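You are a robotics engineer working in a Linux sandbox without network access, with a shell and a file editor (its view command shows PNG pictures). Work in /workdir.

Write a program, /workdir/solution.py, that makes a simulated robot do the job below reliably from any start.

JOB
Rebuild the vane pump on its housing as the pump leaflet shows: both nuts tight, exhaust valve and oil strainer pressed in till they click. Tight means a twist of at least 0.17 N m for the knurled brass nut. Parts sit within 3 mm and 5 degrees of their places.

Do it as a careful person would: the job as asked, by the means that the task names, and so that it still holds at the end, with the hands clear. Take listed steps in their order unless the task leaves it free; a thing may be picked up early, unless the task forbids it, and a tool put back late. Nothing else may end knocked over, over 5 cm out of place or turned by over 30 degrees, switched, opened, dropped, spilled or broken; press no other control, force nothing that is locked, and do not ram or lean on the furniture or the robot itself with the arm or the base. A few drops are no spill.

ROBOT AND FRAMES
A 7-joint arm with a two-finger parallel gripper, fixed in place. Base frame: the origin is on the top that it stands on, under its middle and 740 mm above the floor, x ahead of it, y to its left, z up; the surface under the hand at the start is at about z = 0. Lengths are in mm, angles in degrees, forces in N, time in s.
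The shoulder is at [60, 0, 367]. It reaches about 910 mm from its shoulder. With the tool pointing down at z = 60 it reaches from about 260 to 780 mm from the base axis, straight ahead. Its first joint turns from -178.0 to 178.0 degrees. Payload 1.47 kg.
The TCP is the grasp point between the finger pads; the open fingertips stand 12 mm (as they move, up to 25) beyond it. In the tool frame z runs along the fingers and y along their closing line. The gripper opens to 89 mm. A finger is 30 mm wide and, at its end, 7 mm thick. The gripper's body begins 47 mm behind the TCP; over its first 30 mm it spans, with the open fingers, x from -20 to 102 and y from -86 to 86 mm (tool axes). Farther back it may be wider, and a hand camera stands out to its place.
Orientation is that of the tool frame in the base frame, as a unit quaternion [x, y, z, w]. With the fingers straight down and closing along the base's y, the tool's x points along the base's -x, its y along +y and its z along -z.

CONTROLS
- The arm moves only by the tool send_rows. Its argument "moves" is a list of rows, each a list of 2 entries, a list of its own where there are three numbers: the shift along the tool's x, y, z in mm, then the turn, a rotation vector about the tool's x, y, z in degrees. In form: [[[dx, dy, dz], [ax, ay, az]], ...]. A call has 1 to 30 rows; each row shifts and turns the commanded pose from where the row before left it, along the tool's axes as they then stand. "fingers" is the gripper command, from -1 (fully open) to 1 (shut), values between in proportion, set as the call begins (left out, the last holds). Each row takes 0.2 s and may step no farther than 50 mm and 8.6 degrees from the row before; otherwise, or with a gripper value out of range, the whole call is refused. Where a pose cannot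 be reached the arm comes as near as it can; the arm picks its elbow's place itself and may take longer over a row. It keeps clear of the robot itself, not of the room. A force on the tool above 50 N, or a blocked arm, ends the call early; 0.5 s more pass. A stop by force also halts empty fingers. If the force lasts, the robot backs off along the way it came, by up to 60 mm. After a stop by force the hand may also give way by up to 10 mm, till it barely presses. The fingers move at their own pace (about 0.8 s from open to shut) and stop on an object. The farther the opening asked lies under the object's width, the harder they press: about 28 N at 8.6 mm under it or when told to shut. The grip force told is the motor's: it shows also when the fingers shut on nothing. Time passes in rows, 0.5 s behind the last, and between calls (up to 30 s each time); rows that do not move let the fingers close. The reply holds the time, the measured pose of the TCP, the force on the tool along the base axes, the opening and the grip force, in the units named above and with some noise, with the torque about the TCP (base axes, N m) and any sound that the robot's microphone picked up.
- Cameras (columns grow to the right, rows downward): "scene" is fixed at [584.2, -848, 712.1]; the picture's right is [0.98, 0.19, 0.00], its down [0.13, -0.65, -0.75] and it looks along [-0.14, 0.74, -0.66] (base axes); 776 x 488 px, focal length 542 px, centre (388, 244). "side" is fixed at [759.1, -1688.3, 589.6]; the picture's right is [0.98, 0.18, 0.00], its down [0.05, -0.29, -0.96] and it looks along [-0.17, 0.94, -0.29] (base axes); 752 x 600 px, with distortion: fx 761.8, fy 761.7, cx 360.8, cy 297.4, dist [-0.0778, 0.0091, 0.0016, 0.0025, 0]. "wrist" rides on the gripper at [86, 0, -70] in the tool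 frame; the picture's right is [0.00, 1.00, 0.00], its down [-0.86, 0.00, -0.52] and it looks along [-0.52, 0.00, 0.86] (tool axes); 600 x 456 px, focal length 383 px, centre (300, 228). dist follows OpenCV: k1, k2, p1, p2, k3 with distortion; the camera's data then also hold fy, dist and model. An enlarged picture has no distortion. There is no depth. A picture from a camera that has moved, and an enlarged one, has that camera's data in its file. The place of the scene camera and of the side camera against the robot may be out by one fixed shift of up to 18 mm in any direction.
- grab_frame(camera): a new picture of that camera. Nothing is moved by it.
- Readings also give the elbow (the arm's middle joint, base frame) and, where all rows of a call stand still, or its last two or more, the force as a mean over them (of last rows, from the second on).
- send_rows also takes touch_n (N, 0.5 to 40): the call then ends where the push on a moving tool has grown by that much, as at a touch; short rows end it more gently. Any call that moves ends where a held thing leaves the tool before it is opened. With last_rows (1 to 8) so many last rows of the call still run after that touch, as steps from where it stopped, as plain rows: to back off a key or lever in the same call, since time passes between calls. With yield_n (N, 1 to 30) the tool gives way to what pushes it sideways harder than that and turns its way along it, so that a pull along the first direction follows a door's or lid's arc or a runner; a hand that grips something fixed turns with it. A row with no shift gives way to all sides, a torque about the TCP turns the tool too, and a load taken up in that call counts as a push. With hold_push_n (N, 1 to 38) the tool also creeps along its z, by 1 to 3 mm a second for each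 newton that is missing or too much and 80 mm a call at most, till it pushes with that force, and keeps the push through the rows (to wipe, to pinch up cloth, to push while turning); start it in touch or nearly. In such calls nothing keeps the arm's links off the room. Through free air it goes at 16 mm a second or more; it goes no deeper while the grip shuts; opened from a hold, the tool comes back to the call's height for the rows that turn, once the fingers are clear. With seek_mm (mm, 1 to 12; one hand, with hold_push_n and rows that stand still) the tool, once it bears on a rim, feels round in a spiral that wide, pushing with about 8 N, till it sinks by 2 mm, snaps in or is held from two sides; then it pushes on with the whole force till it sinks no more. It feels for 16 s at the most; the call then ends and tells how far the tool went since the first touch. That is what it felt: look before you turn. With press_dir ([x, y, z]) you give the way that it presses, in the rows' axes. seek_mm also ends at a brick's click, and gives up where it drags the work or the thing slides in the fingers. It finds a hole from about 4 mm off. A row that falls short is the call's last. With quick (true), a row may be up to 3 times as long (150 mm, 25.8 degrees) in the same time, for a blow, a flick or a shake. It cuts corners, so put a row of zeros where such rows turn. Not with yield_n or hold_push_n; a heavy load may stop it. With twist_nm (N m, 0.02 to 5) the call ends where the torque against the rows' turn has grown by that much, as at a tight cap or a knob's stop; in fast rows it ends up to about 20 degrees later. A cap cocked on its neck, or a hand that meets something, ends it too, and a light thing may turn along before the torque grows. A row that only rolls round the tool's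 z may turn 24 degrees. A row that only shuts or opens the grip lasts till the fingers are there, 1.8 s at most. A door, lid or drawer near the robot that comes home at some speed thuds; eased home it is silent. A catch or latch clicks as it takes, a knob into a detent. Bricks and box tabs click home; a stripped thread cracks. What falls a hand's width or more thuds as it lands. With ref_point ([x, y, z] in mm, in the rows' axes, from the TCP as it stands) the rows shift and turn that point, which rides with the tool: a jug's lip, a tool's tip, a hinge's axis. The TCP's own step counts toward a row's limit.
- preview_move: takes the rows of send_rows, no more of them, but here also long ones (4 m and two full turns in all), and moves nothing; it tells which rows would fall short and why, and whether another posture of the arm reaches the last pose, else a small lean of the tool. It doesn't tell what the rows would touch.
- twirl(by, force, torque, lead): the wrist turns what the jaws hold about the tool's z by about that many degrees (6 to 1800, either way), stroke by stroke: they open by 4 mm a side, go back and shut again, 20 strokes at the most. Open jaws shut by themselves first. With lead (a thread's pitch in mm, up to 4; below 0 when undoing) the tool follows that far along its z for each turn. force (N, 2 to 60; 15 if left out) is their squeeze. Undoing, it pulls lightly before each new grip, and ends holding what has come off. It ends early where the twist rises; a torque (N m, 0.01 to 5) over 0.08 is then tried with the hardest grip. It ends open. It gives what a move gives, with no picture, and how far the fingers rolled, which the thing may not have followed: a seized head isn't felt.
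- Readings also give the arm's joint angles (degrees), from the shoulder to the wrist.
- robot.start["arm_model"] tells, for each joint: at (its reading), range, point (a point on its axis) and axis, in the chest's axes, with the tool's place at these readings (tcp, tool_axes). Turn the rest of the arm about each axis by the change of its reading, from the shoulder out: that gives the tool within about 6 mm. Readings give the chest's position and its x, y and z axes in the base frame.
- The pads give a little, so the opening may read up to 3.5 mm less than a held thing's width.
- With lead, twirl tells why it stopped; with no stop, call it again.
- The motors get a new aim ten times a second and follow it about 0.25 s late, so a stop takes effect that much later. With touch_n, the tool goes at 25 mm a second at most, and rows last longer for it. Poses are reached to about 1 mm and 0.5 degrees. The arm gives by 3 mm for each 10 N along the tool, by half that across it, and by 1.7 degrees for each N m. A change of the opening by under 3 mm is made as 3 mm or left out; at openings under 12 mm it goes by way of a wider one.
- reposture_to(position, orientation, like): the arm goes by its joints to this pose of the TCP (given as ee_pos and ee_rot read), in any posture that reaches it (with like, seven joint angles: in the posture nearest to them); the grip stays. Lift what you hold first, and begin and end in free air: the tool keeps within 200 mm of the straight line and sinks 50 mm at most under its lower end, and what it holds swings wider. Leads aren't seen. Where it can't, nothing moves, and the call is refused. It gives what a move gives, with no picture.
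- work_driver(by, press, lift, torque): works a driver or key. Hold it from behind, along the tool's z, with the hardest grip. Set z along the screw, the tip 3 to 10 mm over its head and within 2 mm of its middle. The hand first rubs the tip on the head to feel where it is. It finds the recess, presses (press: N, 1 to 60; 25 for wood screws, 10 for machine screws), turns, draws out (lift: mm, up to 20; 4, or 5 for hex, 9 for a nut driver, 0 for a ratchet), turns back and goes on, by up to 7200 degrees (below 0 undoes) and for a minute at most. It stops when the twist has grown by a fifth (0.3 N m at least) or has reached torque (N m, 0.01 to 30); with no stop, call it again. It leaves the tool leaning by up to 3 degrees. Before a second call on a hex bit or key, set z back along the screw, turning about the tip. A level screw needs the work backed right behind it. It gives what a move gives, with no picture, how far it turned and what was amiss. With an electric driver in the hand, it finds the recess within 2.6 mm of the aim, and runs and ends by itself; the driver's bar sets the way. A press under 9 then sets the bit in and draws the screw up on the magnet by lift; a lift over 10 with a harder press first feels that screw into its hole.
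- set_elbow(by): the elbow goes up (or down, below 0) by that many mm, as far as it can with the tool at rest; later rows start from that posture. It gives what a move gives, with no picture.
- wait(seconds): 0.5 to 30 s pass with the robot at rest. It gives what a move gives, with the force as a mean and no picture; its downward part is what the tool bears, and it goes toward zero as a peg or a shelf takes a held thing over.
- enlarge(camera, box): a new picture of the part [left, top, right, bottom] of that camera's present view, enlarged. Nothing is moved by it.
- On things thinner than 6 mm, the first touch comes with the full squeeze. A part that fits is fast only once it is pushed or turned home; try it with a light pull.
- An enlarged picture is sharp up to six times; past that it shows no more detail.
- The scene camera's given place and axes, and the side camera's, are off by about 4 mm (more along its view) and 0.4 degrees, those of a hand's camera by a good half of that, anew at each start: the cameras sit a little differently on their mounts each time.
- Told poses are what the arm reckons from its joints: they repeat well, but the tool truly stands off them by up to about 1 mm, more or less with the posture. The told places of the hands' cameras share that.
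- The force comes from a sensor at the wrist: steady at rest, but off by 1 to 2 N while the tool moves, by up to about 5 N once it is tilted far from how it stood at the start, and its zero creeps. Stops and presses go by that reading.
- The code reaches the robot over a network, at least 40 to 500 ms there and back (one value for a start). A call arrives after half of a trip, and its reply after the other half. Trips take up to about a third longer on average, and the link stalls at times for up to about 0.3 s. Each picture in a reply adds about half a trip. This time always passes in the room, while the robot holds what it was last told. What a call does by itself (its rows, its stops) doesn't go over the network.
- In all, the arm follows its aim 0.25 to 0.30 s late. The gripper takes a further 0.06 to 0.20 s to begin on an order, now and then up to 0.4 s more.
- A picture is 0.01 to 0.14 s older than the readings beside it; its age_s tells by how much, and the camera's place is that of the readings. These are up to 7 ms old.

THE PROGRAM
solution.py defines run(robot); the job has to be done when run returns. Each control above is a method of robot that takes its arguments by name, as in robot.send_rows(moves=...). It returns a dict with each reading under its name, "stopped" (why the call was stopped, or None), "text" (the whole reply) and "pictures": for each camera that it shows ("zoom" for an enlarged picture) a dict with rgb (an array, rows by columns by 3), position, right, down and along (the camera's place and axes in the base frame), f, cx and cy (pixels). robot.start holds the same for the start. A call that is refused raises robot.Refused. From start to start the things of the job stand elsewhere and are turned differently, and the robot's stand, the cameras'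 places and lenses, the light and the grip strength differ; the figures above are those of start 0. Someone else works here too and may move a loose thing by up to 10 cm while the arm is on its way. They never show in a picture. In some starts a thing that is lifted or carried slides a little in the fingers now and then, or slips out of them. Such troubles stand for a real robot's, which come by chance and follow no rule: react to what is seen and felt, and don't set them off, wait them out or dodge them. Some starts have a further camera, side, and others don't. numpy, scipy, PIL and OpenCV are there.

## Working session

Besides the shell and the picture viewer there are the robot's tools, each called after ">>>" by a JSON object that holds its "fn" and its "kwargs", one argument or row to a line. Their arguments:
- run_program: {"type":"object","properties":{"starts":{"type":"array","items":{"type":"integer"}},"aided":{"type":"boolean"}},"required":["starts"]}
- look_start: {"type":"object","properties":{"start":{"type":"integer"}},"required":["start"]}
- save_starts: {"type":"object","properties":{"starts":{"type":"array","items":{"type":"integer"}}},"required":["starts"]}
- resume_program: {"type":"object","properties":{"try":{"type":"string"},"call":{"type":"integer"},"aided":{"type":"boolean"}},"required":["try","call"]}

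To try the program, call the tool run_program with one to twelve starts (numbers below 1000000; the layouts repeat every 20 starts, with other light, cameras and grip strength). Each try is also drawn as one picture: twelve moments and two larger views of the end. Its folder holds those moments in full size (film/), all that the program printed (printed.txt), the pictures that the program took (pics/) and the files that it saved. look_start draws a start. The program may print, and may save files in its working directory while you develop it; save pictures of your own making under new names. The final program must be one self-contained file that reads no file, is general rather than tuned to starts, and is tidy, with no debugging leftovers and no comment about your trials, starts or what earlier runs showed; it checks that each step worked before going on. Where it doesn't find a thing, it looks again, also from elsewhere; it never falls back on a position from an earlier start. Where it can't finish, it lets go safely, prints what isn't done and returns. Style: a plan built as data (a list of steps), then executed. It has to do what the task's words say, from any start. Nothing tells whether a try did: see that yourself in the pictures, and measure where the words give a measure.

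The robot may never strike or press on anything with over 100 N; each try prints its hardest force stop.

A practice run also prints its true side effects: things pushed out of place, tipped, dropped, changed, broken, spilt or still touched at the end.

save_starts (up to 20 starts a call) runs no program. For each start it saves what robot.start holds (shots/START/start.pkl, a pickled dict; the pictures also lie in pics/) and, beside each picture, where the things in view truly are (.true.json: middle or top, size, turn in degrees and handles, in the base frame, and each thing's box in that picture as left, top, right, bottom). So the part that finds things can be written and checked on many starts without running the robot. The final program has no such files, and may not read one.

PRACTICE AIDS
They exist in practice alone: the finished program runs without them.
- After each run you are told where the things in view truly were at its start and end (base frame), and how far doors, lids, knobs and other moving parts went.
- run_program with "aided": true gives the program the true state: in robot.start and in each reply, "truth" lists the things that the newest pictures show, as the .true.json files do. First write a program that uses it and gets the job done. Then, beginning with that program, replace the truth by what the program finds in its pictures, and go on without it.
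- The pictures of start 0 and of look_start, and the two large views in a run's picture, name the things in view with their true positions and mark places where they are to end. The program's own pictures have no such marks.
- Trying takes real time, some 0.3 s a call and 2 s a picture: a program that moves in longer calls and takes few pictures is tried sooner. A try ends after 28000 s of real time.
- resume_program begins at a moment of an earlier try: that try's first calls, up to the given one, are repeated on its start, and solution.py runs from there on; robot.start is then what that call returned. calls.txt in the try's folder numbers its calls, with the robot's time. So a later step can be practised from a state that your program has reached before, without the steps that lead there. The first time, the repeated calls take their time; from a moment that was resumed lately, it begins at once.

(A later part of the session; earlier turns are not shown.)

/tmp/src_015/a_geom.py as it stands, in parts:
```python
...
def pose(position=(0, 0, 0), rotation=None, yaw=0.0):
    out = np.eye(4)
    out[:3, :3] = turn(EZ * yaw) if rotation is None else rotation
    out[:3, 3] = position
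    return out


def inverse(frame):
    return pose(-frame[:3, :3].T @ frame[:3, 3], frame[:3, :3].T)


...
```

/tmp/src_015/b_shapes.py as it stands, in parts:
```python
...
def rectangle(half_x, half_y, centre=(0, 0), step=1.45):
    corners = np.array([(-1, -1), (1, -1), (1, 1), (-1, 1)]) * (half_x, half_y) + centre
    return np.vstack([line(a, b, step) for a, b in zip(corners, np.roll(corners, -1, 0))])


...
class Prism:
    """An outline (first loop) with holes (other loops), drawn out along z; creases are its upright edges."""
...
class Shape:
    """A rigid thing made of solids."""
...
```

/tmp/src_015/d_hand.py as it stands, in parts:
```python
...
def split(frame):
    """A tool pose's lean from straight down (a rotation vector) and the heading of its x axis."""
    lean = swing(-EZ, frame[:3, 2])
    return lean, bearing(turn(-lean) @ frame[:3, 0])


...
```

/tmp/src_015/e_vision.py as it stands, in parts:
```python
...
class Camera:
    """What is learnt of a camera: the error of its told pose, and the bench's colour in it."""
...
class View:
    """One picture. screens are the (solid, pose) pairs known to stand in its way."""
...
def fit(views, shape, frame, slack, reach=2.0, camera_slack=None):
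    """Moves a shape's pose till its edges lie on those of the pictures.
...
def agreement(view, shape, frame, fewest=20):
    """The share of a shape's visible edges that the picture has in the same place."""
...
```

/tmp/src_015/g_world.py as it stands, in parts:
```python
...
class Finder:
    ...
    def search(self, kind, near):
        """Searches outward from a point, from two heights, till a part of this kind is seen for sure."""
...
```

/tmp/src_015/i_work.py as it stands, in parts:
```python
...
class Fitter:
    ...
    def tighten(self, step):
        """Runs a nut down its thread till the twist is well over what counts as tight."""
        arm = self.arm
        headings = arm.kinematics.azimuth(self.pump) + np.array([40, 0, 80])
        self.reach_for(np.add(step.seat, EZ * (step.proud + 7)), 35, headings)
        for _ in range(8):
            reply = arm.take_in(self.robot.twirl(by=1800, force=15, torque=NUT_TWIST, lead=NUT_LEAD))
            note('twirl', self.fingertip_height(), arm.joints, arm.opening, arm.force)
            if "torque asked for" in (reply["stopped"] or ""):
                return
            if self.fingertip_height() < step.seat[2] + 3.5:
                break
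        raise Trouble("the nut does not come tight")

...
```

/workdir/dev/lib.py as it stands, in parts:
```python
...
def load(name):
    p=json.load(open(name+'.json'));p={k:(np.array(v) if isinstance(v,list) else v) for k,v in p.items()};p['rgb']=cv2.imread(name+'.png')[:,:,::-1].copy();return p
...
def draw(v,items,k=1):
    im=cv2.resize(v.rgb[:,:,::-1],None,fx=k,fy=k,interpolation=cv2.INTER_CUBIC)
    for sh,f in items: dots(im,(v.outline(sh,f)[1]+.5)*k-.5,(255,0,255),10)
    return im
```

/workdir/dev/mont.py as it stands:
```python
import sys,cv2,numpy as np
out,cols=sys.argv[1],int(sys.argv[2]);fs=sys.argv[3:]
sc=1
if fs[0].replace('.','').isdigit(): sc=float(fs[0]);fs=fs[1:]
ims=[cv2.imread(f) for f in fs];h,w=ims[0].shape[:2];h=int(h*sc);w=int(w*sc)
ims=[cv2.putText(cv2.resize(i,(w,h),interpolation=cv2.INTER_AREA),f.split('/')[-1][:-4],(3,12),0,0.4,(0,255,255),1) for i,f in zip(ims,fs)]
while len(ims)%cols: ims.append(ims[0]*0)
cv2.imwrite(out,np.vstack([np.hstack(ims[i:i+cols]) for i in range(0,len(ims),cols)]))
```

View /workdir/runs/015_start34/film.png

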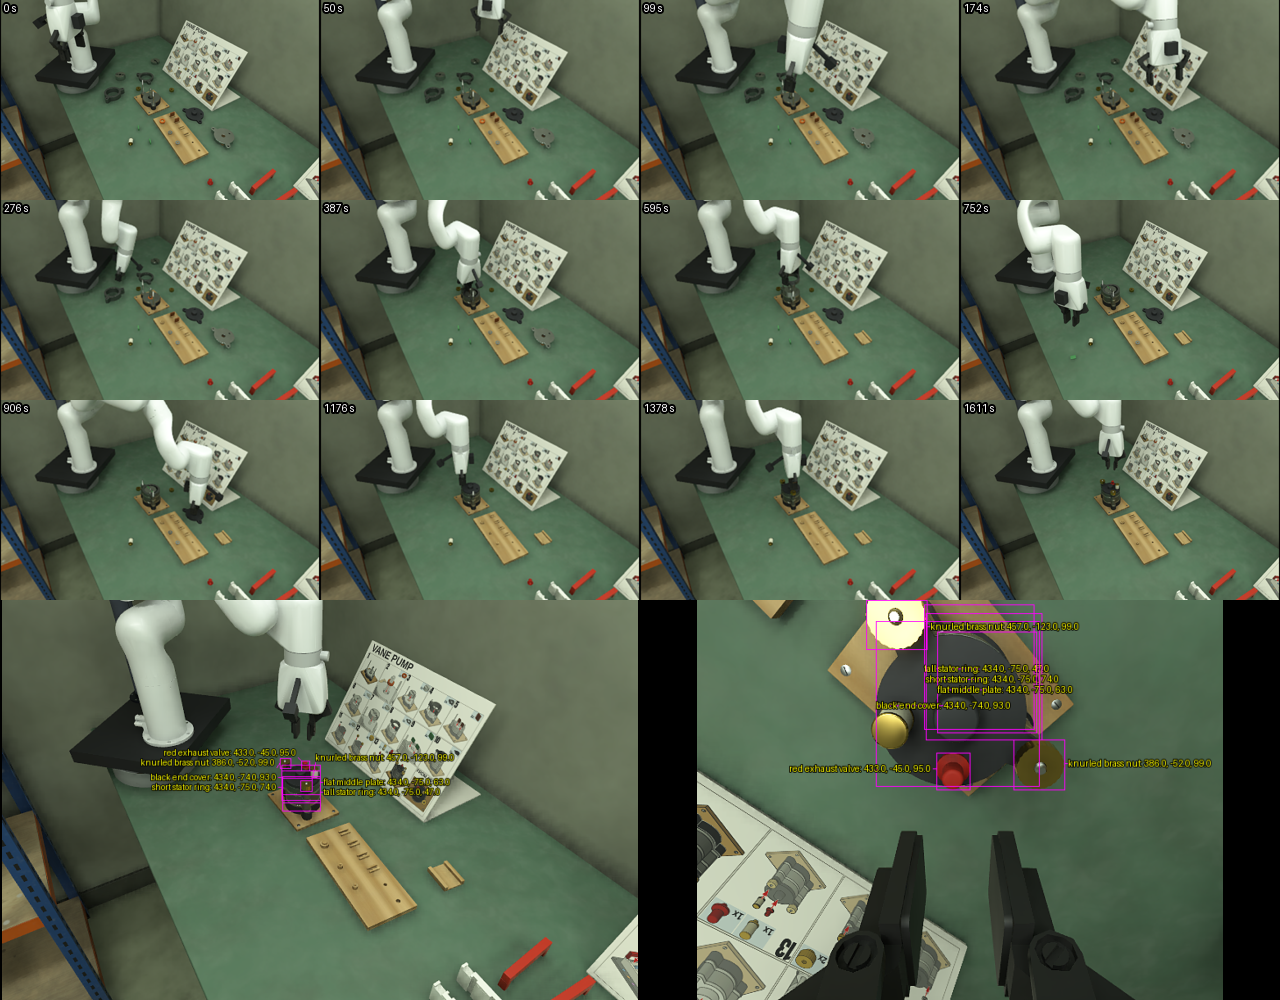

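```bash
cd /workdir && for r in 21 24 28 34 36; do echo "#### $r"; grep -v -e straighten -e '\->' -e worm -e ' saw ' -e '] pump' runs/015_start$r/log.txt | grep -B4 -A5 TROUBLE | sed -E 's/ +/ /g; s/; the commanded.*//' | cut -c1-130; done; tail -qn1 runs/015*/log.txt
```

```text
#### 21
[179 351s] fetch False
[182 358s] grasp short rotor 54 [ 0. 0. 16.88] pick 24.0 39.64 place 24.0 -25.18
[183 358s] hover [156.6 216.37 7.91] [-0.87 -0.77 0.01] 0.94
[186 364s] gripped 44.0 0.0 [0.2 0.1 0.4] err [-0.05 -0.38 0.69]
[187 366s] TROUBLE the fingers did not close on the short rotor as they should
[189 370s] fetch False
[192 373s] noway [223.92 167.87 211.75] (array([-7.79, 4.5 , 0. ]), 60.00000000000002) [ 47.01 -30.87 0.35 164.1 -2.19 55.57 -11.3
[192 373s] noway [209.93 172.96 211.75] (array([-8.86, 1.56, 0. ]), 80.0) [ 51.89 -33.38 0.78 165.78 -4.52 55.66 -24.64] [ 0.5 -17
[192 373s] noway [235.32 158.3 211.75] (array([-5.79, 6.89, 0. ]), 40.0) [ 41.91 -30.2 -0.05 163.64 0.32 55.56 1.67] [ 0.5 -17. 22
[196 380s] verify short rotor [202.66 131.39 7.88] 0.87 True
#### 24
[148 323s] ===== tall ring
[148 323s] fetch False
[153 336s] grasp tall ring 81.6 [ 0. 0. -1.13] pick 0.0 137.93 place 0.0 -45.17
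[154 336s] hover [282.82 276.52 13. ] [ 0.36 -0.68 -0. ] 0.07
[154 336s] TROUBLE the tall ring is not where it was seen
[154 336s] fetch False
[160 353s] grasp tall ring 81.6 [ 0. 0. -1.13] pick 0.0 168.73 place 0.0 -15.17
[161 353s] hover [202.17 268.58 13.02] [ 0.5 -0.41 0.02] 0.89
[164 360s] gripped 81.9 28.2 [-1. -1.1 4.7] err [-0.18 -0.31 0.04]
[169 370s] held [ 0.12 0.11 -0.51] [-0.01 -0.03 -0.18] 0.79
#### 28
[212 505s] grasp short rotor 54 [ 0. 0. 13.29] pick 8.0 99.27 place 8.0 -50.09
[213 505s] hover [ 46.46 273.86 7.92] [ 0.33 -0.52 0.02] 0.97
[216 512s] gripped 54.1 26.9 [ 0.5 -0.2 0.7] err [-0.19 0.73 0.83]
[217 515s] noway [411.58 248.36 158.69] (array([ 6.14, 5.13, -0. ]), -50.09018554442124) [ 30.5 10.11 2.15 135.72 12.96 35.9 72.06
[217 515s] TROUBLE there is no clear way for the arm
[223 525s] held [-0.29 0. -0.14] [-0. 0.02 -0.03] 0.95
[225 531s] lower [-0.29 0.73 2.54] [ 0.1 0.3 -0.3] True
[231 537s] sight 0 [0. 0. 0. 0. 0. 0.] 0.0 0.0
[234 544s] sight 0 [ 0.07 -0.2 -0. 0. 0. 0.64] 0.09 1.0
[237 550s] sight 0 [ 0.19 0.66 -0.02 0. 0. -0.56] 0.13 1.0
#### 34
[211 482s] grasp short rotor 54 [ 0. 0. 11.35] pick 0.0 131.88 place 0.0 -45.17
[212 482s] hover [358.87 289.16 7.92] [ 0.05 -0.19 0.02] 1.0
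[215 489s] gripped 53.5 25.8 [ 0.2 0.3 -0.1] err [-0.57 -0.31 0.27]
[218 494s] > send_rows heard: thud | stopped in row 6: the held thing left the tool
[218 494s] TROUBLE the short rotor has left the fingers
[220 496s] sight 0 [ 0. 0. -0. 0. 0. 0.] 0.0 0.0
[224 505s] sight 0 [ 0.21 0.1 0. 0. 0. -0.38] 0.11 1.0
[228 514s] sight 0 [-0.1 0.61 -0.02 0. 0. -0.68] 0.16 1.0
[228 514s] sight 2.0 [-0.15 -0.98 0.02 0. 0. -0.66] 0.08 1.0
[228 514s] sight 4.0 [-0.11 -0.06 -0. 0. 0. -0.53] 0.11 1.0
--
[281 621s] grasp green vane 5 [ 8. 0. 19.45] pick 8.0 -67.05 place 8.0 -45.16
[282 621s] hover [ 426.6 -258.96 7.65] [ 0.31 -0.33 0. ] 1.0
[285 629s] gripped 4.8 26.3 [-0.1 0. 0. ] err [ 0.89 -0.27 0.09]
[288 633s] > send_rows stopped in row 5: the held thing left the tool
[288 633s] TROUBLE the green vane has left the fingers
[290 635s] sight 0 [ 0. 0. -0. 0. 0. 0.] 0.0 0.0
[293 640s] sight 0 [ 0.15 -0.4 -0.01 0. 0. 0.25] 0.42 0.0
[296 647s] sight 0 [ 0.73 0.25 -0.01 0. 0. 0.01] 0.47 0.0
[296 647s] sight 2 [-0.36 0.12 -0. 0. 0. 0.18] 0.46 0.0
[296 647s] sight 4 [-1.34 1.2 -0.02 0. 0. 0.26] 0.41 0.0
#### 36
[165 327s] grasp brown vane 5 [ 8. 0. 16.73] pick 8.0 43.96 place 8.0 -44.64
[166 327s] hover [ 539.68 -181.6 24.65] [ 0.1 -0.06 0. ] 0.97
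[169 334s] gripped 4.7 25.8 [0.3 0.1 0.1] err [-0.24 -0.01 -0.21]
[170 336s] > send_rows stopped in row 8: the held thing left the tool
[170 336s] TROUBLE the arm stopped short (stopped in row 8: the held thing left the tool
[171 338s] fetch False
[174 342s] verify brown vane [ 568.7 -209.52 24.65] 0.88 True
[176 349s] grasp brown vane 5 [ 8. 0. 16.73] pick 8.0 46.84 place 8.0 -44.64
[177 349s] hover [ 568.54 -209.13 24.65] [-0.16 0.4 0. ] 0.8
[180 357s] gripped 5.0 26.0 [ 0. -0.1 0.1] err [ 0.22 0.75 -0.32]
--
[245 494s] grasp short ring 81.6 [0. 0. 3.95] pick 0.0 128.06 place 0.0 -45.04
[246 494s] hover [319.8 121.22 8.04] [ 0.43 -0.38 0.04] 0.98
[249 501s] gripped 81.4 24.8 [-1. -0.3 4.1] err [ 0.66 -0.72 0.06]
[252 504s] > send_rows stopped in row 4: the held thing left the tool
[252 504s] TROUBLE the short ring has left the fingers
[254 506s] sight 0 [-0.17 -0.03 -0.01 0. 0. -0.06] 0.23 1.0
[258 515s] sight 0 [-0.41 0.01 -0.01 0. 0. -1.02] 0.11 0.86
[261 521s] sight 0 [-0.17 0.86 -0.06 0. 0. -0.33] 0.17 0.99
[261 521s] sight 2.0 [0.51 0.05 0.02 0. 0. 0.12] 0.16 1.0
[261 521s] sight 4.0 [ 0.37 -0.23 -0.03 0. 0. -0.2 ] 0.17 0.97
[492 1196s] real 1338 cpu 98 pics 86
[567 1416s] real 1474 cpu 135 pics 101
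[480 1264s] real 1424 cpu 82 pics 78
[529 1434s] real 1770 cpu 122 pics 96
[512 1314s] real 1472 cpu 117 pics 93
[639 1611s] real 1747 cpu 175 pics 117
[545 1326s] real 1778 cpu 103 pics 88
[330 690s] real 720 cpu 225 pics 75
```

```bash
cd /workdir && cat > dev/slides.py <<'E'
import sys,glob,re
for d in sorted(glob.glob('/workdir/runs/'+sys.argv[1]+'*')):
    out=[];k=''
    for l in open(d+'/log.txt'):
        n=re.findall(r'-?\d+\.?\d*',l.split('] ',1)[-1]);c=l.split()[0][1:] if l.strip() else ''
        if '] grasp' in l: k=re.search(r'grasp ([a-z ]+) ',l).group(1)
        elif '] held' in l and float(n[-1])<0.5: out.append(f'{c} {k} q{n[-1]}')
        elif 'slid?' in l and float(n[-1])>0.6 and (abs(float(n[0]))>1.5 or abs(float(n[2]))>1.5 or abs(float(n[4]))>3): out.append(f'{c} {k} slid {n[0]},{n[2]} rot{n[4]} q{n[-1]}')
        elif 'left the tool' in l and '>' in l: out.append(f'{c} {k} OUT')
        elif 'stops so far' in l or 'TAMP' in l or 'REFUSED' in l: out.append(l.strip()[:60])
    print(d.split('/')[-1],' | '.join(out))
E
python3 dev/slides.py 014; python3 dev/slides.py 015; grep -h remedy runs/015*/log.txt | awk '{print $4}' | sort | uniq -c; grep -h '  down' runs/015*/log.txt | wc -l
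```

```text
014_start21 [349 704s] twirl 100.39 [ -3.2   0.2  -6.  157.8   2.2  21.8 | [350 765s] twirl 97.49 [ -2.7   0.7  -6.4 158.2   0.1  20.6  | [351 789s] twirl 97.19 [ -3.6   0.8  -5.6 157.9   1.   21.   | [373 888s] twirl 101.05 [ 29.9  18.1 -44.8 139.5  26.7  29.8 | [374 949s] twirl 99.21 [ 30.1  18.2 -44.5 140.1  26.4  28.6  | [375 972s] twirl 99.11 [ 10.2  14.2 -25.9 140.5  13.5  26.8 
014_start24 152 brown vane q0.2 | 252 green vane slid 0.4,0.18 rot-3.5 q0.82 | 273 green vane q0.15 | 321 washer OUT
014_start25 124 brown vane slid -0.03,0.23 rot-3.73 q0.89 | 144 brown vane slid -0.31,-2.43 rot-0.5 q0.66 | 239 green vane slid 0.17,2.47 rot5.3 q0.73 | 259 green vane q0.2 | [340 786s] twirl 101.78 [ -3.2  -0.1  -5.9 157.9   0.4  21.9 | [341 847s] twirl 98.38 [ -3.    0.7  -5.9 157.9  -1.3  21.3  | [342 872s] twirl 97.88 [ -3.8   0.9  -5.2 157.7  -0.6  21.4  | [364 981s] twirl 101.34 [ 28.   17.5 -43.1 139.7  26.7  29.5 | [365 1042s] twirl 98.8 [ 27.   17.5 -41.8 140.   25.5  28.4  | [366 1066s] twirl 98.0 [  7.8  14.1 -23.7 140.7  14.1  26.4 
014_start29 120 tall rotor q0.19 | 120 tall rotor slid 0.05,5.38 rot0.42 q0.91 | 157 brown vane OUT | 278 short rotor q0.05 | 278 short rotor slid 0.27,5.15 rot-0.66 q0.84 | 316 green vane slid -0.09,-0.37 rot-5.33 q1.0 | 355 green vane q0.3 | [430 954s] twirl 103.08 [ -4.5  -0.1  -4.6 157.2  -0.6  23.4 | [431 1015s] twirl 99.52 [ -3.3   0.7  -5.8 157.2   1.3  22.6 | [432 1048s] twirl 98.42 [ -4.7   0.8  -4.4 157.5   1.1  21.8 | [456 1150s] twirl 101.57 [ 31.9  18.8 -46.5 139.1  26.8  30. | [457 1211s] twirl 99.21 [ 30.1  18.8 -45.  139.2  28.   30.3 | [458 1235s] twirl 98.97 [  9.3  14.5 -25.2 139.7  13.6  28.1
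014_start34 108 tall rotor q0.18 | 108 tall rotor slid 1.17,5.32 rot-2.2 q0.83 | 145 brown vane slid -0.09,-0.1 rot-3.81 q0.77 | 276 end cover q0.08 | 276 end cover slid -0.43,5.01 rot0.09 q0.95 | 383 oil strainer OUT | 400 oil strainer OUT | 421 oil strainer slid -0.53,-0.32 rot-4.18 q0.72
014_start36 66 shaft seal OUT
014_start37 184 brown vane q0.2 | 254 green vane slid -0.03,0.14 rot-3.92 q1.0 | 301 green vane slid -0.52,-0.61 rot3.15 q1.0 | 328 green vane slid -0.09,0.55 rot-18.04 q1.0 | 349 green vane slid -0.21,-1.29 rot5.19 q1.0 | 373 green vane slid -0.34,-1.11 rot5.58 q1.0 | 395 green vane slid -0.14,-0.76 rot4.49 q1.0 | 416 green vane slid 0.56,1.45 rot-7.95 q0.95 | 438 green vane q0.2
014_start39 92 tall rotor q0.47 | 92 tall rotor slid -0.13,2.22 rot0.05 q0.9 | 111 tall ring q0.18 | 133 tall ring q0.08 | 133 tall ring slid -0.01,6.55 rot-1.09 q0.75 | 135 tall ring OUT | 151 brown vane OUT | 188 brown vane slid 0.21,0.34 rot-4.98 q1.0 | 207 brown vane OUT | 305 green vane q0.43 | 328 green vane slid -0.04,-0. rot-3.51 q1.0 | 350 green vane q0.2 | [427 834s] twirl 101.75 [-56.4  -9.9   7.4 169.1   5.   20.1 | [428 894s] twirl 98.55 [-56.3  -9.    7.3 169.1   2.7  19.1  | [429 918s] twirl 97.35 [-47.4  -8.7  -2.9 169.3  -2.3  18.7  | [456 1028s] twirl 99.72 [-26.1   5.2 -33.  152.4   7.5  23.4 | [457 1087s] twirl 96.58 [-14.7   6.9 -43.5 152.5  13.5  22.6 | [458 1111s] twirl 95.92 [ -9.7   7.9 -48.1 152.3  16.8  22.9 | 474 oil strainer OUT
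015_start21 155 brown vane q0.2 | 267 green vane q0.2 | 462 exhaust valve q0.28 | 462 exhaust valve slid -5.56,1.41 rot1.6 q0.77
015_start24 207 brown vane q0.15 | 320 green vane q0.3 | 395 knurled nut slid -0.1,-0.29 rot-3.52 q0.97 | 534 exhaust valve q0.2 | 534 exhaust valve slid -2.89,0.63 rot-1.31 q0.8
015_start25 
015_start28 302 green vane q0.2 | 483 exhaust valve q0.1 | 504 exhaust valve slid 0.29,-0.72 rot-3.01 q0.92
015_start29 188 brown vane q0.2 | 285 green vane q0.4 | 304 green vane q0.2 | 479 exhaust valve slid -0.13,0.53 rot-4.31 q0.92
015_start34 184 brown vane q0.1 | 218 short rotor OUT | 242 short rotor q0.11 | 242 short rotor slid 0.11,7.04 rot-1.86 q0.78 | 288 green vane OUT | 401 green vane q0.2 | 609 exhaust valve slid 0.13,-0.22 rot-4.87 q0.94
015_start36 67 shaft seal slid 0.07,-1.64 rot-0.22 q0.93 | 170 brown vane OUT | 203 brown vane q0.2 | 252 short ring OUT | 314 green vane q0.2 | 376 washer slid 0.14,-1.19 rot-9.92 q0.96 | 452 oil strainer slid -0.71,-0.45 rot-3.79 q0.74 | 483 exhaust valve q0.17 | 504 exhaust valve q0.26 | 504 exhaust valve slid 0.,2.33 rot-1.56 q0.94
015_start39 139 tall rotor q0.21 | 139 tall rotor slid 0.07,3.61 rot-0.07 q0.92 | 161 tall ring q0.41 | 181 tall ring OUT | 226 brown vane OUT
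     18 measure_hold
      5 seek
     55 worm
123
```

```bash
cd /workdir && for r in 21 28 34; do echo "### $r"; sed -n '/===== oil/,$p' runs/015_start$r/log.txt | grep -v -e straighten -e '\->' -e worm' \[' -e ' saw ' -e '] pump' -e '  bear' -e fetch -e hover -e verify -e gripped -e noway| sed -E 's/ +/ /g; s/; the commanded.*//' | cut -c1-110; done
```

```text
### 21
[383 990s] ===== oil strainer
[388 995s] restage 1 [1]
[392 1010s] grasp oil strainer 18 [11. 0. 18.11] pick 32.0 125.78 place 32.0 -34.22
[400 1027s] held [-0.13 -0.28 -0.3 ] [-0. -0. -0.48] 0.93
[402 1032s] lower [0.63 0.28 2.53] [-0.3 -0.5 0.4] True
[412 1051s] grasp oil strainer 18 [-11. 0. 16.6] pick 56.0 -33.49 place 34.0 0.05
[420 1066s] held [-0.27 0.08 -0.08] [-0. 0. 0.33] 0.74
[420 1066s] slid? [-0.23 0.06 -0.32] [ 0. -1.56 0.91] 0.67
[422 1071s] lower [ 0.94 -0.07 4.32] [-0.1 0.1 0.5] True
[430 1079s] remedy worm 7.66 [-0.8 0.3 7.4]
[432 1080s] held [ 0.1 0.06 -0.17] [-0.01 0.01 0.43] 0.76
[432 1080s] slid? [-0.04 -0.01 -0.22] [ 0.01 -0.85 1.08] 0.91
[432 1080s] remedy measure_hold 7.22 [ 0.4 -0.3 0.2]
[433 1082s] down -0.98 [-0.4 0.6 -1.19] [0. 0. 0.]
[438 1089s] > send_rows heard: snap
[438 1089s] push 0.42 [-5.9 1. 23.8] 17.6 True
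[442 1094s] sight 0 [-0.66 -0.41 0.17 0. 0. 0. ] 0.93 0.69
[442 1094s] sight 4.6 [ 0.63 0.86 -0.1 0. 0. -0. ] 0.41 0.67
[442 1094s] ===== exhaust valve
[448 1102s] restage 2 [1]
[452 1115s] grasp exhaust valve 12 [-7. 0. 19.24] pick 0.0 -152.11 place 63.7 -40.0
[462 1139s] held [0.16 0.04 0.03] [-0. -0. 0.02] 0.28
[462 1139s] slid? [-5.56 0.01 1.41] [-0. 1.6 0.02] 0.77
[464 1144s] lower [ 0.58 -0.21 -0.32] [ 0.3 -0.1 -0.3] False
[474 1164s] grasp exhaust valve 12 [ 4. 0. 18.92] pick 32.0 -35.22 place 10.3 -89.95
[482 1179s] held [-0.32 0.03 -0.08] [ 0. -0. 0.] 0.72
[482 1179s] slid? [ 0.54 0.07 -0.84] [ 0. -2.93 0.08] 0.94
[484 1184s] lower [-0.19 -0.12 2.4 ] [-0.3 0.3 0.3] True
[484 1184s] down 1.18 [-0.19 -0.12 1.2 ] [-0.3 0.3 0.3]
[487 1188s] > send_rows heard: snap
[487 1188s] push 1.12 [-3.1 0.2 8. ] 11.6 True
[491 1194s] sight 0 [-0.53 0.29 0.05 0. 0. -0. ] 0.78 1.0
[491 1194s] sight 4.6 [ 0.46 -0.76 -0.06 0. 0. -0. ] 0.64 1.0
[492 1196s] real 1338 cpu 98 pics 86
### 28
[421 1215s] ===== oil strainer
[429 1236s] grasp oil strainer 18 [ 8. 0. 19.99] pick 32.0 139.13 place 58.0 -60.19
[438 1257s] held [-0.31 -0.06 -0.1 ] [0. 0.01 0.1 ] 0.72
[438 1257s] slid? [-0.46 -0.02 0.29] [-0. 2.49 -0.38] 0.77
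[440 1264s] lower [ 0.05 -0.21 0.9 ] [-0.2 -0.3 0. ] False
[440 1264s] down -0.38 [ 0.05 -0.21 -0.3 ] [-0.2 -0.3 0. ]
[450 1281s] push 0.82 [-3.8 -1.2 42.1] 17.9 False
[463 1307s] > send_rows heard: snap
[463 1307s] press 114.81 [-6.7 -4.4 22.9] True
[467 1312s] sight 0 [-0.26 -0.01 0.04 0. 0. -0. ] 0.81 0.35
[467 1312s] sight 4.6 [ 0.51 -0.01 -0. 0. 0. -0. ] 0.55 0.26
[467 1312s] ===== exhaust valve
[471 1317s] restage 2 [1]
[474 1328s] grasp exhaust valve 12 [-7. 0. 19.24] pick 0.0 42.28 place 63.7 -0.0
[483 1348s] held [-0.09 -0. -0.05] [-0. -0. 0.] 0.1
[483 1348s] slid? [-7.2 -0.03 2.87] [-0. -3.98 0.08] 0.36
[485 1354s] lower [-0.67 -0.43 4.94] [-0.5 -0.1 0.7] True
[496 1380s] grasp exhaust valve 12 [ 4. 0. 18.92] pick 32.0 0.35 place 10.3 -45.19
[504 1396s] held [-0.43 0. -0.04] [ 0. -0.01 0. ] 0.79
[504 1396s] slid? [ 0.29 0.04 -0.72] [ 0. -3.01 0.11] 0.92
[506 1401s] lower [ 0.3 -0.03 4.42] [ 0.8 -0.1 0.1] True
[510 1406s] remedy worm 6.23 [-0.9 -1.4 5.1]
[512 1408s] held [-0.22 0.01 -0.03] [ 0. -0. 0.03] 0.67
[512 1408s] slid? [-0.19 -0.07 0.36] [-0. -2.53 -0.08] 0.94
[512 1408s] remedy measure_hold 6.32 [-0.2 -0.6 2.6]
[521 1420s] remedy worm 5.52 [0.6 0.5 5.7]
[521 1420s] down 0.92 [ 0.16 -0.22 1.3 ] [0.6 0.5 5.7]
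[524 1425s] > send_rows heard: snap
[524 1425s] push 0.04 [-1.2 -1.4 10.4] 11.5 True
[528 1431s] sight 0 [-0.04 0.11 0.01 0. 0. 0. ] 0.76 1.0
[528 1431s] sight 4.6 [ 0.93 -0.88 -0.06 0. 0. 0. ] 0.6 1.0
[529 1434s] real 1770 cpu 122 pics 96
### 34
[516 1378s] ===== oil strainer
[523 1391s] grasp oil strainer 18 [-11. 0. 16.68] pick 56.0 -75.76 place 34.0 -0.09
[531 1408s] held [-0.26 0.1 -0.03] [-0.01 0. 0.44] 0.59
[531 1408s] slid? [-0.2 0.11 -0.13] [0. 0.03 1.74] 0.8
[533 1414s] lower [0.75 0.39 3.14] [0. 0. 0.1] True
[535 1416s] remedy worm 4.55 [-0.1 0. 0.2]
[535 1416s] down -0.05 [ 0.65 0.29 -0.06] [-0.1 0. 0.2]
[541 1426s] > send_rows heard: snap
[541 1426s] push -0.5 [-5.1 -0.6 23.1] 17.6 True
[545 1431s] sight 0 [-0.84 -0.61 0.27 0. 0. 0. ] 0.94 0.67
[545 1431s] sight 4.6 [ 0.52 0.74 -0.04 0. 0. 0. ] 0.41 0.69
[545 1431s] ===== exhaust valve
[551 1442s] restage 2 [2]
[555 1458s] grasp exhaust valve 24.7 [-9. 0. 18.24] pick 32.0 -12.0 place 32.0 -32.0
[564 1472s] held [-0.48 -0.12 -0.05] [ 0. -0. -0.19] 0.95
[566 1479s] lower [ 0.73 -0.12 1.91] [ 0.5 -0.1 0.4] True
[575 1491s] restage 2 [1]
[578 1503s] grasp exhaust valve 19.6 [-8. 0. 21.72] pick 56.0 -111.79 place 7.7 -40.0
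[586 1518s] held [-0.51 -0.01 -0.19] [-0. 0.01 0.23] 0.79
[586 1518s] slid? [-0.06 0.07 -0.7 ] [0. 0.49 0.6 ] 0.73
[588 1524s] lower [-0.2 -0.1 1.77] [-0.1 -0.1 0.4] True
[601 1550s] grasp exhaust valve 12 [ 0. 0. 18.92] pick 40.0 -40.02 place 2.3 -90.09
[609 1566s] held [-0.29 -0.01 0.01] [ 0. -0. -0.] 0.76
[609 1566s] slid? [ 0.13 -0.03 -0.22] [-0. -4.87 -0.02] 0.94
[611 1572s] lower [-0.09 -0.23 2.94] [-0.2 0.1 0.4] True
[619 1582s] remedy worm 6.14 [-0.4 -0.2 7.9]
[621 1583s] held [ 0.03 -0.02 -0.12] [-0. 0. -0.] 0.7
[621 1583s] slid? [ 0.3 -0.04 -0.43] [-0. 1.4 0.01] 0.88
[621 1583s] remedy measure_hold 6.84 [0.1 0.3 0.3]
[630 1595s] remedy worm 5.64 [ 0.8 -0.9 5.1]
[630 1595s] down 1.04 [-0.15 1.09 0.6 ] [ 0.8 -0.9 5.1]
[634 1602s] > send_rows heard: snap
[634 1602s] push -0.76 [-2.3 0. 15.3] 11.5 True
[638 1608s] sight 0 [-0.27 0.17 0.01 0. 0. -0. ] 0.79 1.0
[638 1608s] sight 4.6 [ 1.15 -1.45 -0.09 0. 0. 0. ] 0.58 1.0
[639 1611s] real 1747 cpu 175 pics 117
```

```bash
cd /workdir
sed -i "s/'stops so far' in l or //" dev/slides.py; sed -i 's/step.seat\[2\] + 3.5:/step.seat[2] + 2:/' src/i_work.py; cat dev/t_why.py; OMP_NUM_THREADS=1 python3 dev/t_why.py "[(7,'exhaust valve',0)]" | cut -c1-200 | head -50; ls shots/7/pics; python3 -c "
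import json
for t in json.load(open('shots/7/pics/000_scene.true.json'))['things']:
    if 'valve' in t['name'] or 'plate' in t['name'] or 'cover' in t['name']: print(t)
"
```

```text
import sys
args=sys.argv[1:];sys.argv=['x']
exec(open('/workdir/dev/t_plan.py').read().split("if __name__")[0])
for i,name,which in eval(args[0]):
    f,plan=setup(i);b=f.bench;kin=f.arm.kinematics;K=KINDS[name]
    order=[s.kind for s in plan];b.loose=[p for p in b.loose if order.index(p.kind)>=order.index(K)]
    part=sorted([p for p in b.loose if p.kind is K],key=lambda p:np.linalg.norm(p.middle[:2]-(60,0)))[which]
    ob=b.obstacles(but=part);az=kin.azimuth(part.frame)
    print(i,name,part.middle,'az',round(az),'axis z',round(bearing(part.frame[:3,2])),'x',round(bearing(part.frame[:3,0])))
    for h in eval(args[1]) if args[1:] else range(0,360,20):
        row=[]
        for t in (0,16,24,32,40,48,56,64):
          s=''
          for flip in (0,180):
            way=az+h
            T=tool_pose((0,0,0),way+flip,np.cross(-EZ,at_height(polar(t,way),0.)));T=shifted(T,np.array([*part.middle[:2],1.5+15*np.sin(np.radians(t))])-T[:3,2]*25)
            if not kin.within_reach(T): s+='    .';continue
            j=kin.natural(T)
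            if not kin.allows(j,5): s+='    j';continue
            l=ob.link_room(kin.link_points(j));r=ob.hand_room(Hand(28),T)
            s+=f' l{l:3.0f}' if l<0 else f' h{r:3.0f}' if r<0.7 else f' +{min(r,l):3.0f}'
          row.append(s)
        if any(r.strip(' .') for r in row): print(f'{wrap(h):5.0f}','|'.join(row))
7 exhaust valve [ 468.   -697.      8.64] az -60 axis z 70 x 70
    0     .    .|    .    .|    .    .| h-25    j| h-25    j| h-24    j| h-25    j| h-29    j
   20     .    .|    .    .|    .    .| h -9 h -9| h-13 h-13| h-16 h-16| h-19 h-19| l-37    j
   40     .    .|    .    .|    .    .|    .    .| h  0 h  0| h -2 h -2| h -3 h -3| l -5 l -6
  -40     .    .|    .    .|    .    .|    .    .| l-48 l-48| l-51 l-51| l-42 l-42| l-34 l-34
  -20     .    .|    .    .|    .    .| l -8 l -8| l-12 l-12| l-20 l-20| l-29 l-29| l-39    j
000_scene.json
000_scene.png
000_scene.true.json
000_side.json
000_side.png
000_side.true.json
000_wrist.json
000_wrist.png
000_wrist.true.json
{'name': 'flat middle plate', 'centre': [320.0, -759.0, 15.0], 'size': [118.0, 81.0, 6.0], 'yaw': -76.0, 'tilt': 0, 'foot_top_z': [12.0, 18.0], 'box': [499, 392, 567, 455]}
{'name': 'black end cover', 'centre': [308.0, -512.0, 11.0], 'size': [118.0, 81.0, 22.0], 'yaw': 81.0, 'tilt': 0, 'foot_top_z': [0.0, 22.0], 'box': [429, 284, 477, 334]}
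{'name': 'red exhaust valve', 'centre': [468.0, -697.0, 8.0], 'size': [20.0, 20.0, 24.0], 'yaw': -110.0, 'tilt': 106, 'foot_top_z': [-6.0, 23.0], 'box': [587, 350, 599, 365]}
```

```bash
cd /workdir && python3 dev/mont.py v/m.png 2 1 shots/7/pics/000_scene.png shots/7/pics/000_side.png; OMP_NUM_THREADS=1 python3 dev/t_why.py "[(7,'exhaust valve',0)]" "list(range(25,61,5))+list(range(-35,-9,5))"| cut -c1-200
```

```text
7 exhaust valve [ 468.   -697.      8.64] az -60 axis z 70 x 70
   25     .    .|    .    .|    .    .| h -7 h -7| h-10 h-10| h-12 h-12| h-15 h-15| l-36 l-36
   30     .    .|    .    .|    .    .| h -4 h -4| h -6 h -6| h -9 h -9| h-11 h-11|    j    j
   35     .    .|    .    .|    .    .|    .    .| h -4 h -4| h -5 h -5| h -7 h -7|    j    j
   40     .    .|    .    .|    .    .|    .    .| h  0 h  0| h -2 h -2| h -3 h -3| l -5 l -6
   45     .    .|    .    .|    .    .|    .    .|    .    .|    .    .| +  2 +  2|    .    .
  -35     .    .|    .    .|    .    .|    .    .| l-41 l-41| l-53 l-53| l-53 l-53|    j    j
  -30     .    .|    .    .|    .    .| l-23 l-23| l-32 l-32| l-42 l-42| l-53 l-53|    j    j
  -25     .    .|    .    .|    .    .| l-16 l-16| l-23 l-23| l-30 l-30| l-41 l-41| l-51 l-51
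  -20     .    .|    .    .|    .    .| l -8 l -8| l-12 l-12| l-20 l-20| l-29 l-29| l-39    j
  -15     .    .|    .    .|    .    .| h-33 h-33| l -3 l -3| l -9 l -9| l-17    j| l-43 l-43
  -10     .    .|    .    .|    .    .| h-30 h-30| h-33 h-33| h-34 h-34| l -4    j| l-13    j
```

View /workdir/v/m.png

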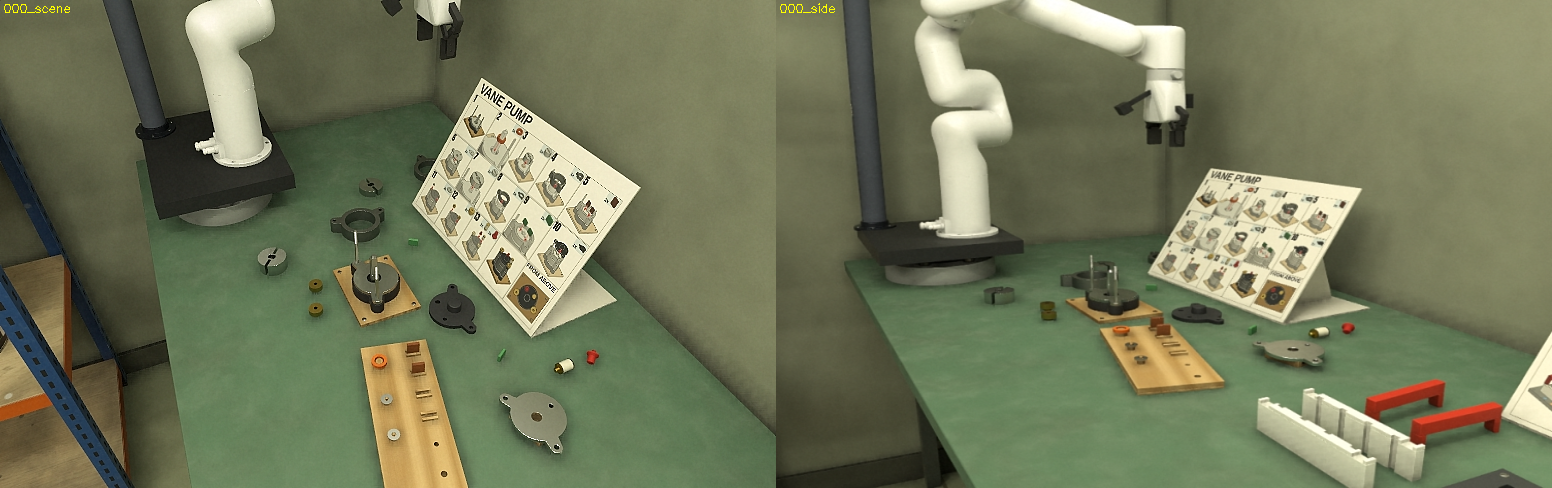

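```bash
cd /workdir && ls runs/005_start1/*.png | sed 's/.*\///; s/[0-9]*.png//' | sort -u | tr '\n' ' '; python3 dev/mont.py v/m.png 3 0.8 runs/005_start1/slots[012].png runs/005_start1/seal[12].png runs/005_start1/holes1.png
```

```text
cover film gs gw holes hous nut plate seal slots sring srot strain tring trot valve vane wash 
```

View /workdir/v/m.png

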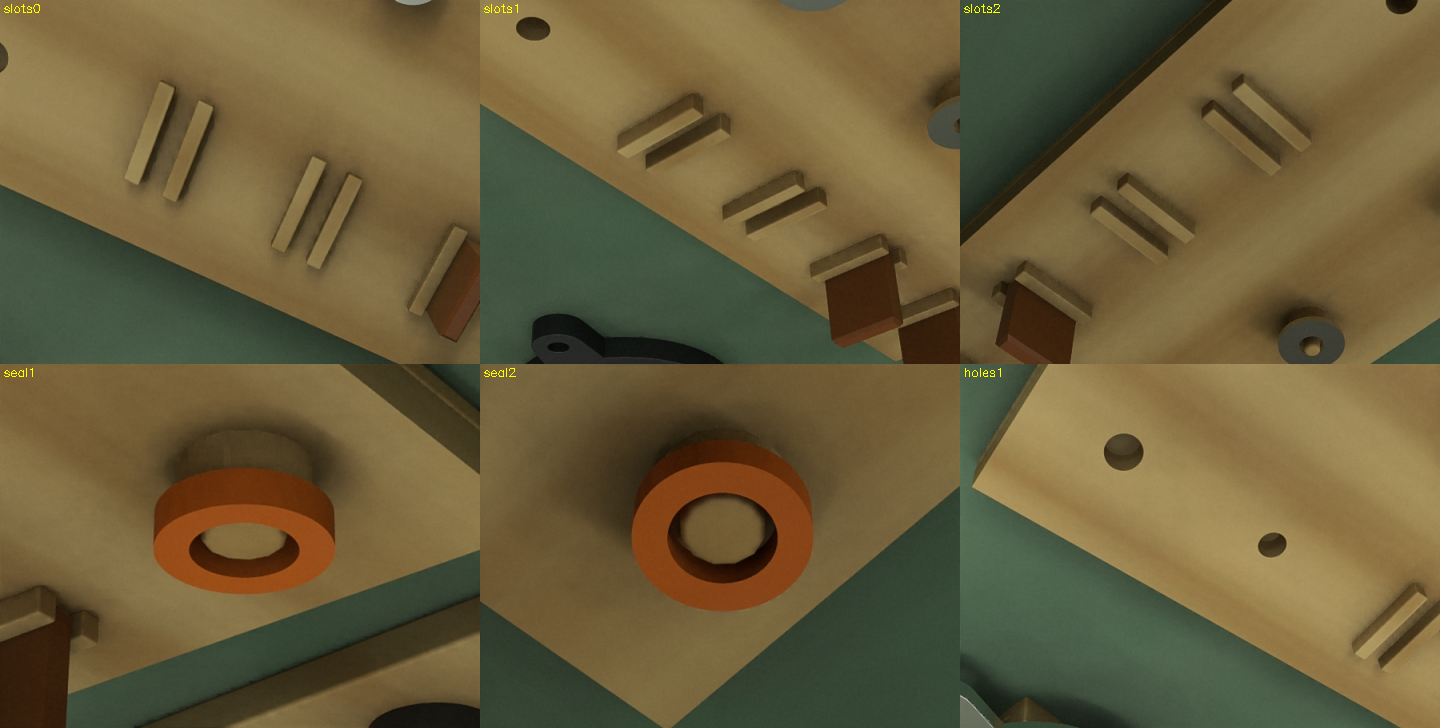

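```bash
cd /workdir && sed -n '/^def edge_equations/,/^def agreement/p' src/e_vision.py; sed -n '/^def circle_centres/,/^def colour_share/p' src/e_vision.py; cat > /tmp/t.py <<'E'
exec(open('/workdir/dev/lib.py').read())
cam=Camera(load('runs/005_start1/plate0'))
vs=[View(load(f'runs/005_start1/slots{i}'),cam) for i in range(3)]
T=pose((496,-218,0),yaw=-49)@pose((94,30,0))
S=Shape(*[Prism([rectangle(2,13,(x+s,28))],12,18) for x in(-29,11) for s in(-5,5)])
f=T
for r in (4,2,1): f=fit(vs,S,f,(3,3,3,0,0,2),r)
print(inverse(T)@f,[agreement(v,S,f) for v in vs])
S2=Shape(Prism([rectangle(130, 55, step=1.0)], 0, 12));g=fit(vs,S2,f,(3,3,3,0,0,2),3);print((inverse(T)@g)[:3,3],[agreement(v,S2,g) for v in vs])
cv2.imwrite('v/m.png',np.hstack([draw(v,[(S,f)])[50:380,100:520] for v in vs]))
E
python3 /tmp/t.py
```

```text
def edge_equations(view, shape, frame, reach):
    """Linear equations, in pixels, for a change of the shape's pose (6) and of the camera's error (6)."""
    points, pixels, normals = view.outline(shape, frame)
    if len(points) == 0:
        return np.zeros((0, 12)), np.zeros(0), np.zeros(0)
    offsets, weights = view.edge_offsets(pixels, normals, reach)
    local = carry(inverse(view.frame), points)
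    pull = np.column_stack([normals, -(normals * local[:, :2]).sum(1) / local[:, 2]]) * view.focal / local[:, 2:]
    push = pull @ view.frame[:3, :3].T
    return np.hstack([push, np.radians(np.cross(points - frame[:3, 3], push)),
                      -pull, -np.radians(np.cross(local, pull))]), offsets, weights


def fit(views, shape, frame, slack, reach=2.0, camera_slack=None):
    """Moves a shape's pose till its edges lie on those of the pictures.

    slack says how far the pose may be out: six sizes (shift, turn) in base axes, or a matrix
    with such a change in each column. With camera_slack, the camera's error is fitted too.
    """
    slack = np.diag(slack) if np.ndim(slack) == 1 else slack
    basis = np.zeros((12, 12))
    basis[:6, :6] = slack
    if camera_slack is not None:
        basis[6:, 6:] = np.diag(camera_slack)
    total = np.zeros(12)
    span = np.clip(reach * views[0].scale(frame[:3, 3]), 3, 45)
    for pixels in np.append(np.geomspace(span, 2.5, 3 + int(np.log2(span))), 2.5):
        parts = [edge_equations(view, shape, frame, pixels) for view in views]
        rows, offsets, weights = (np.concatenate(column) for column in zip(*parts))
        rows, step = rows @ basis, np.zeros(12)
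        for width in np.geomspace(pixels / 2, max(0.6, pixels / 8), 5):
            trust = weights / (1 + ((offsets - rows @ step) / width) ** 2) / (1 + width) ** 2
            step = np.linalg.solve(rows.T * trust @ rows + np.eye(12), rows.T * trust @ offsets - total)
        total += step
        frame = nudged(frame, (basis @ step)[:6])
        views[0].camera.error += (basis @ step)[6:]
    return frame


def agreement(view, shape, frame, fewest=20):
def circle_centres(view, radii, height, count=6):
    """The likeliest centres of level, concentric circles with these radii."""
    cell = 1.0 if max(radii) > 20 else 0.6
    corners = view.ground(np.array([(0, 0), (1, 0), (0, 1), (1, 1)]) * view.size, height)[:, :2]
    middle = view.ground(view.size / 2, height)[:2]
    low, high = np.maximum(corners.min(0), middle - 300), np.minimum(corners.max(0), middle + 300)
    plane = at_height(grid(low, high, cell), height)
    pixels = np.float32(view.project(plane))
    blur = max(0.1, 0.4 * cell * view.scale(np.append(middle, height)))
    tone = cv2.remap(cv2.GaussianBlur(view.tone, (0, 0), blur), pixels, None, cv2.INTER_LINEAR)
    gx, gy = cv2.Sobel(tone, -1, 1, 0) / 4, cv2.Sobel(tone, -1, 0, 1) / 4
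    xx, yy, xy = (gx * gx).sum(2), (gy * gy).sum(2), (gx * gy).sum(2)
    weight = np.float32(cv2.erode(np.uint8(view.holds(pixels)), np.ones((3, 3))) / (xx + yy + 0.6))
    steps = np.arange(-int(max(radii) / cell) - 3, int(max(radii) / cell) + 4)
    offset = steps + 1j * steps[:, None]
    kernel = sum(np.exp(-0.5 * (abs(offset) - r / cell) ** 2) / np.sqrt(r) for r in radii)
    kernel = kernel / kernel.sum() * np.exp(2j * np.angle(offset))
    response = (cv2.filter2D((xx - yy) * weight, -1, kernel.real, borderType=cv2.BORDER_CONSTANT)
                + cv2.filter2D(2 * xy * weight, -1, kernel.imag, borderType=cv2.BORDER_CONSTANT))
    peaks = (response == ndimage.maximum_filter(response, int(max(radii) / cell))) & (response > 0.2)
    return plane[peaks][np.argsort(-response[peaks])[:count]]


def blob_centres(view, tint, radius, count=6):
    """The centres of patches of a colour, of about the size of a part with that radius."""
    scale = view.scale(view.ground(view.size / 2))
    mask = cv2.morphologyEx(np.uint8(view.tinted(tint)), cv2.MORPH_OPEN, np.ones((int(scale) * 2 + 1,) * 2))
    _, _, stats, centres = cv2.connectedComponentsWithStats(mask)
    found = []
    for stat, centre in zip(stats[1:], centres[1:]):
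        point = view.ground(centre, radius / 2)
        area = stat[cv2.CC_STAT_AREA] / (radius * view.scale(point)) ** 2
        if 0.15 < area < 6:
            found.append((abs(np.log(area / 1.7)), point))
    return [point for _, point in sorted(found, key=lambda blob: blob[0])[:count]]


def colour_share(view, shape, tint, frame):
[[ 1.    0.01  0.    1.21]
 [-0.01  1.    0.   -0.2 ]
 [ 0.    0.    1.   -2.68]
 [ 0.    0.    0.    1.  ]] [0.8772350549697876, 0.7134208679199219, 0.648809552192688]
[-0.58  0.65 -2.77] [0.02615700289607048, 0.8039215803146362, 0.7967479825019836]
```

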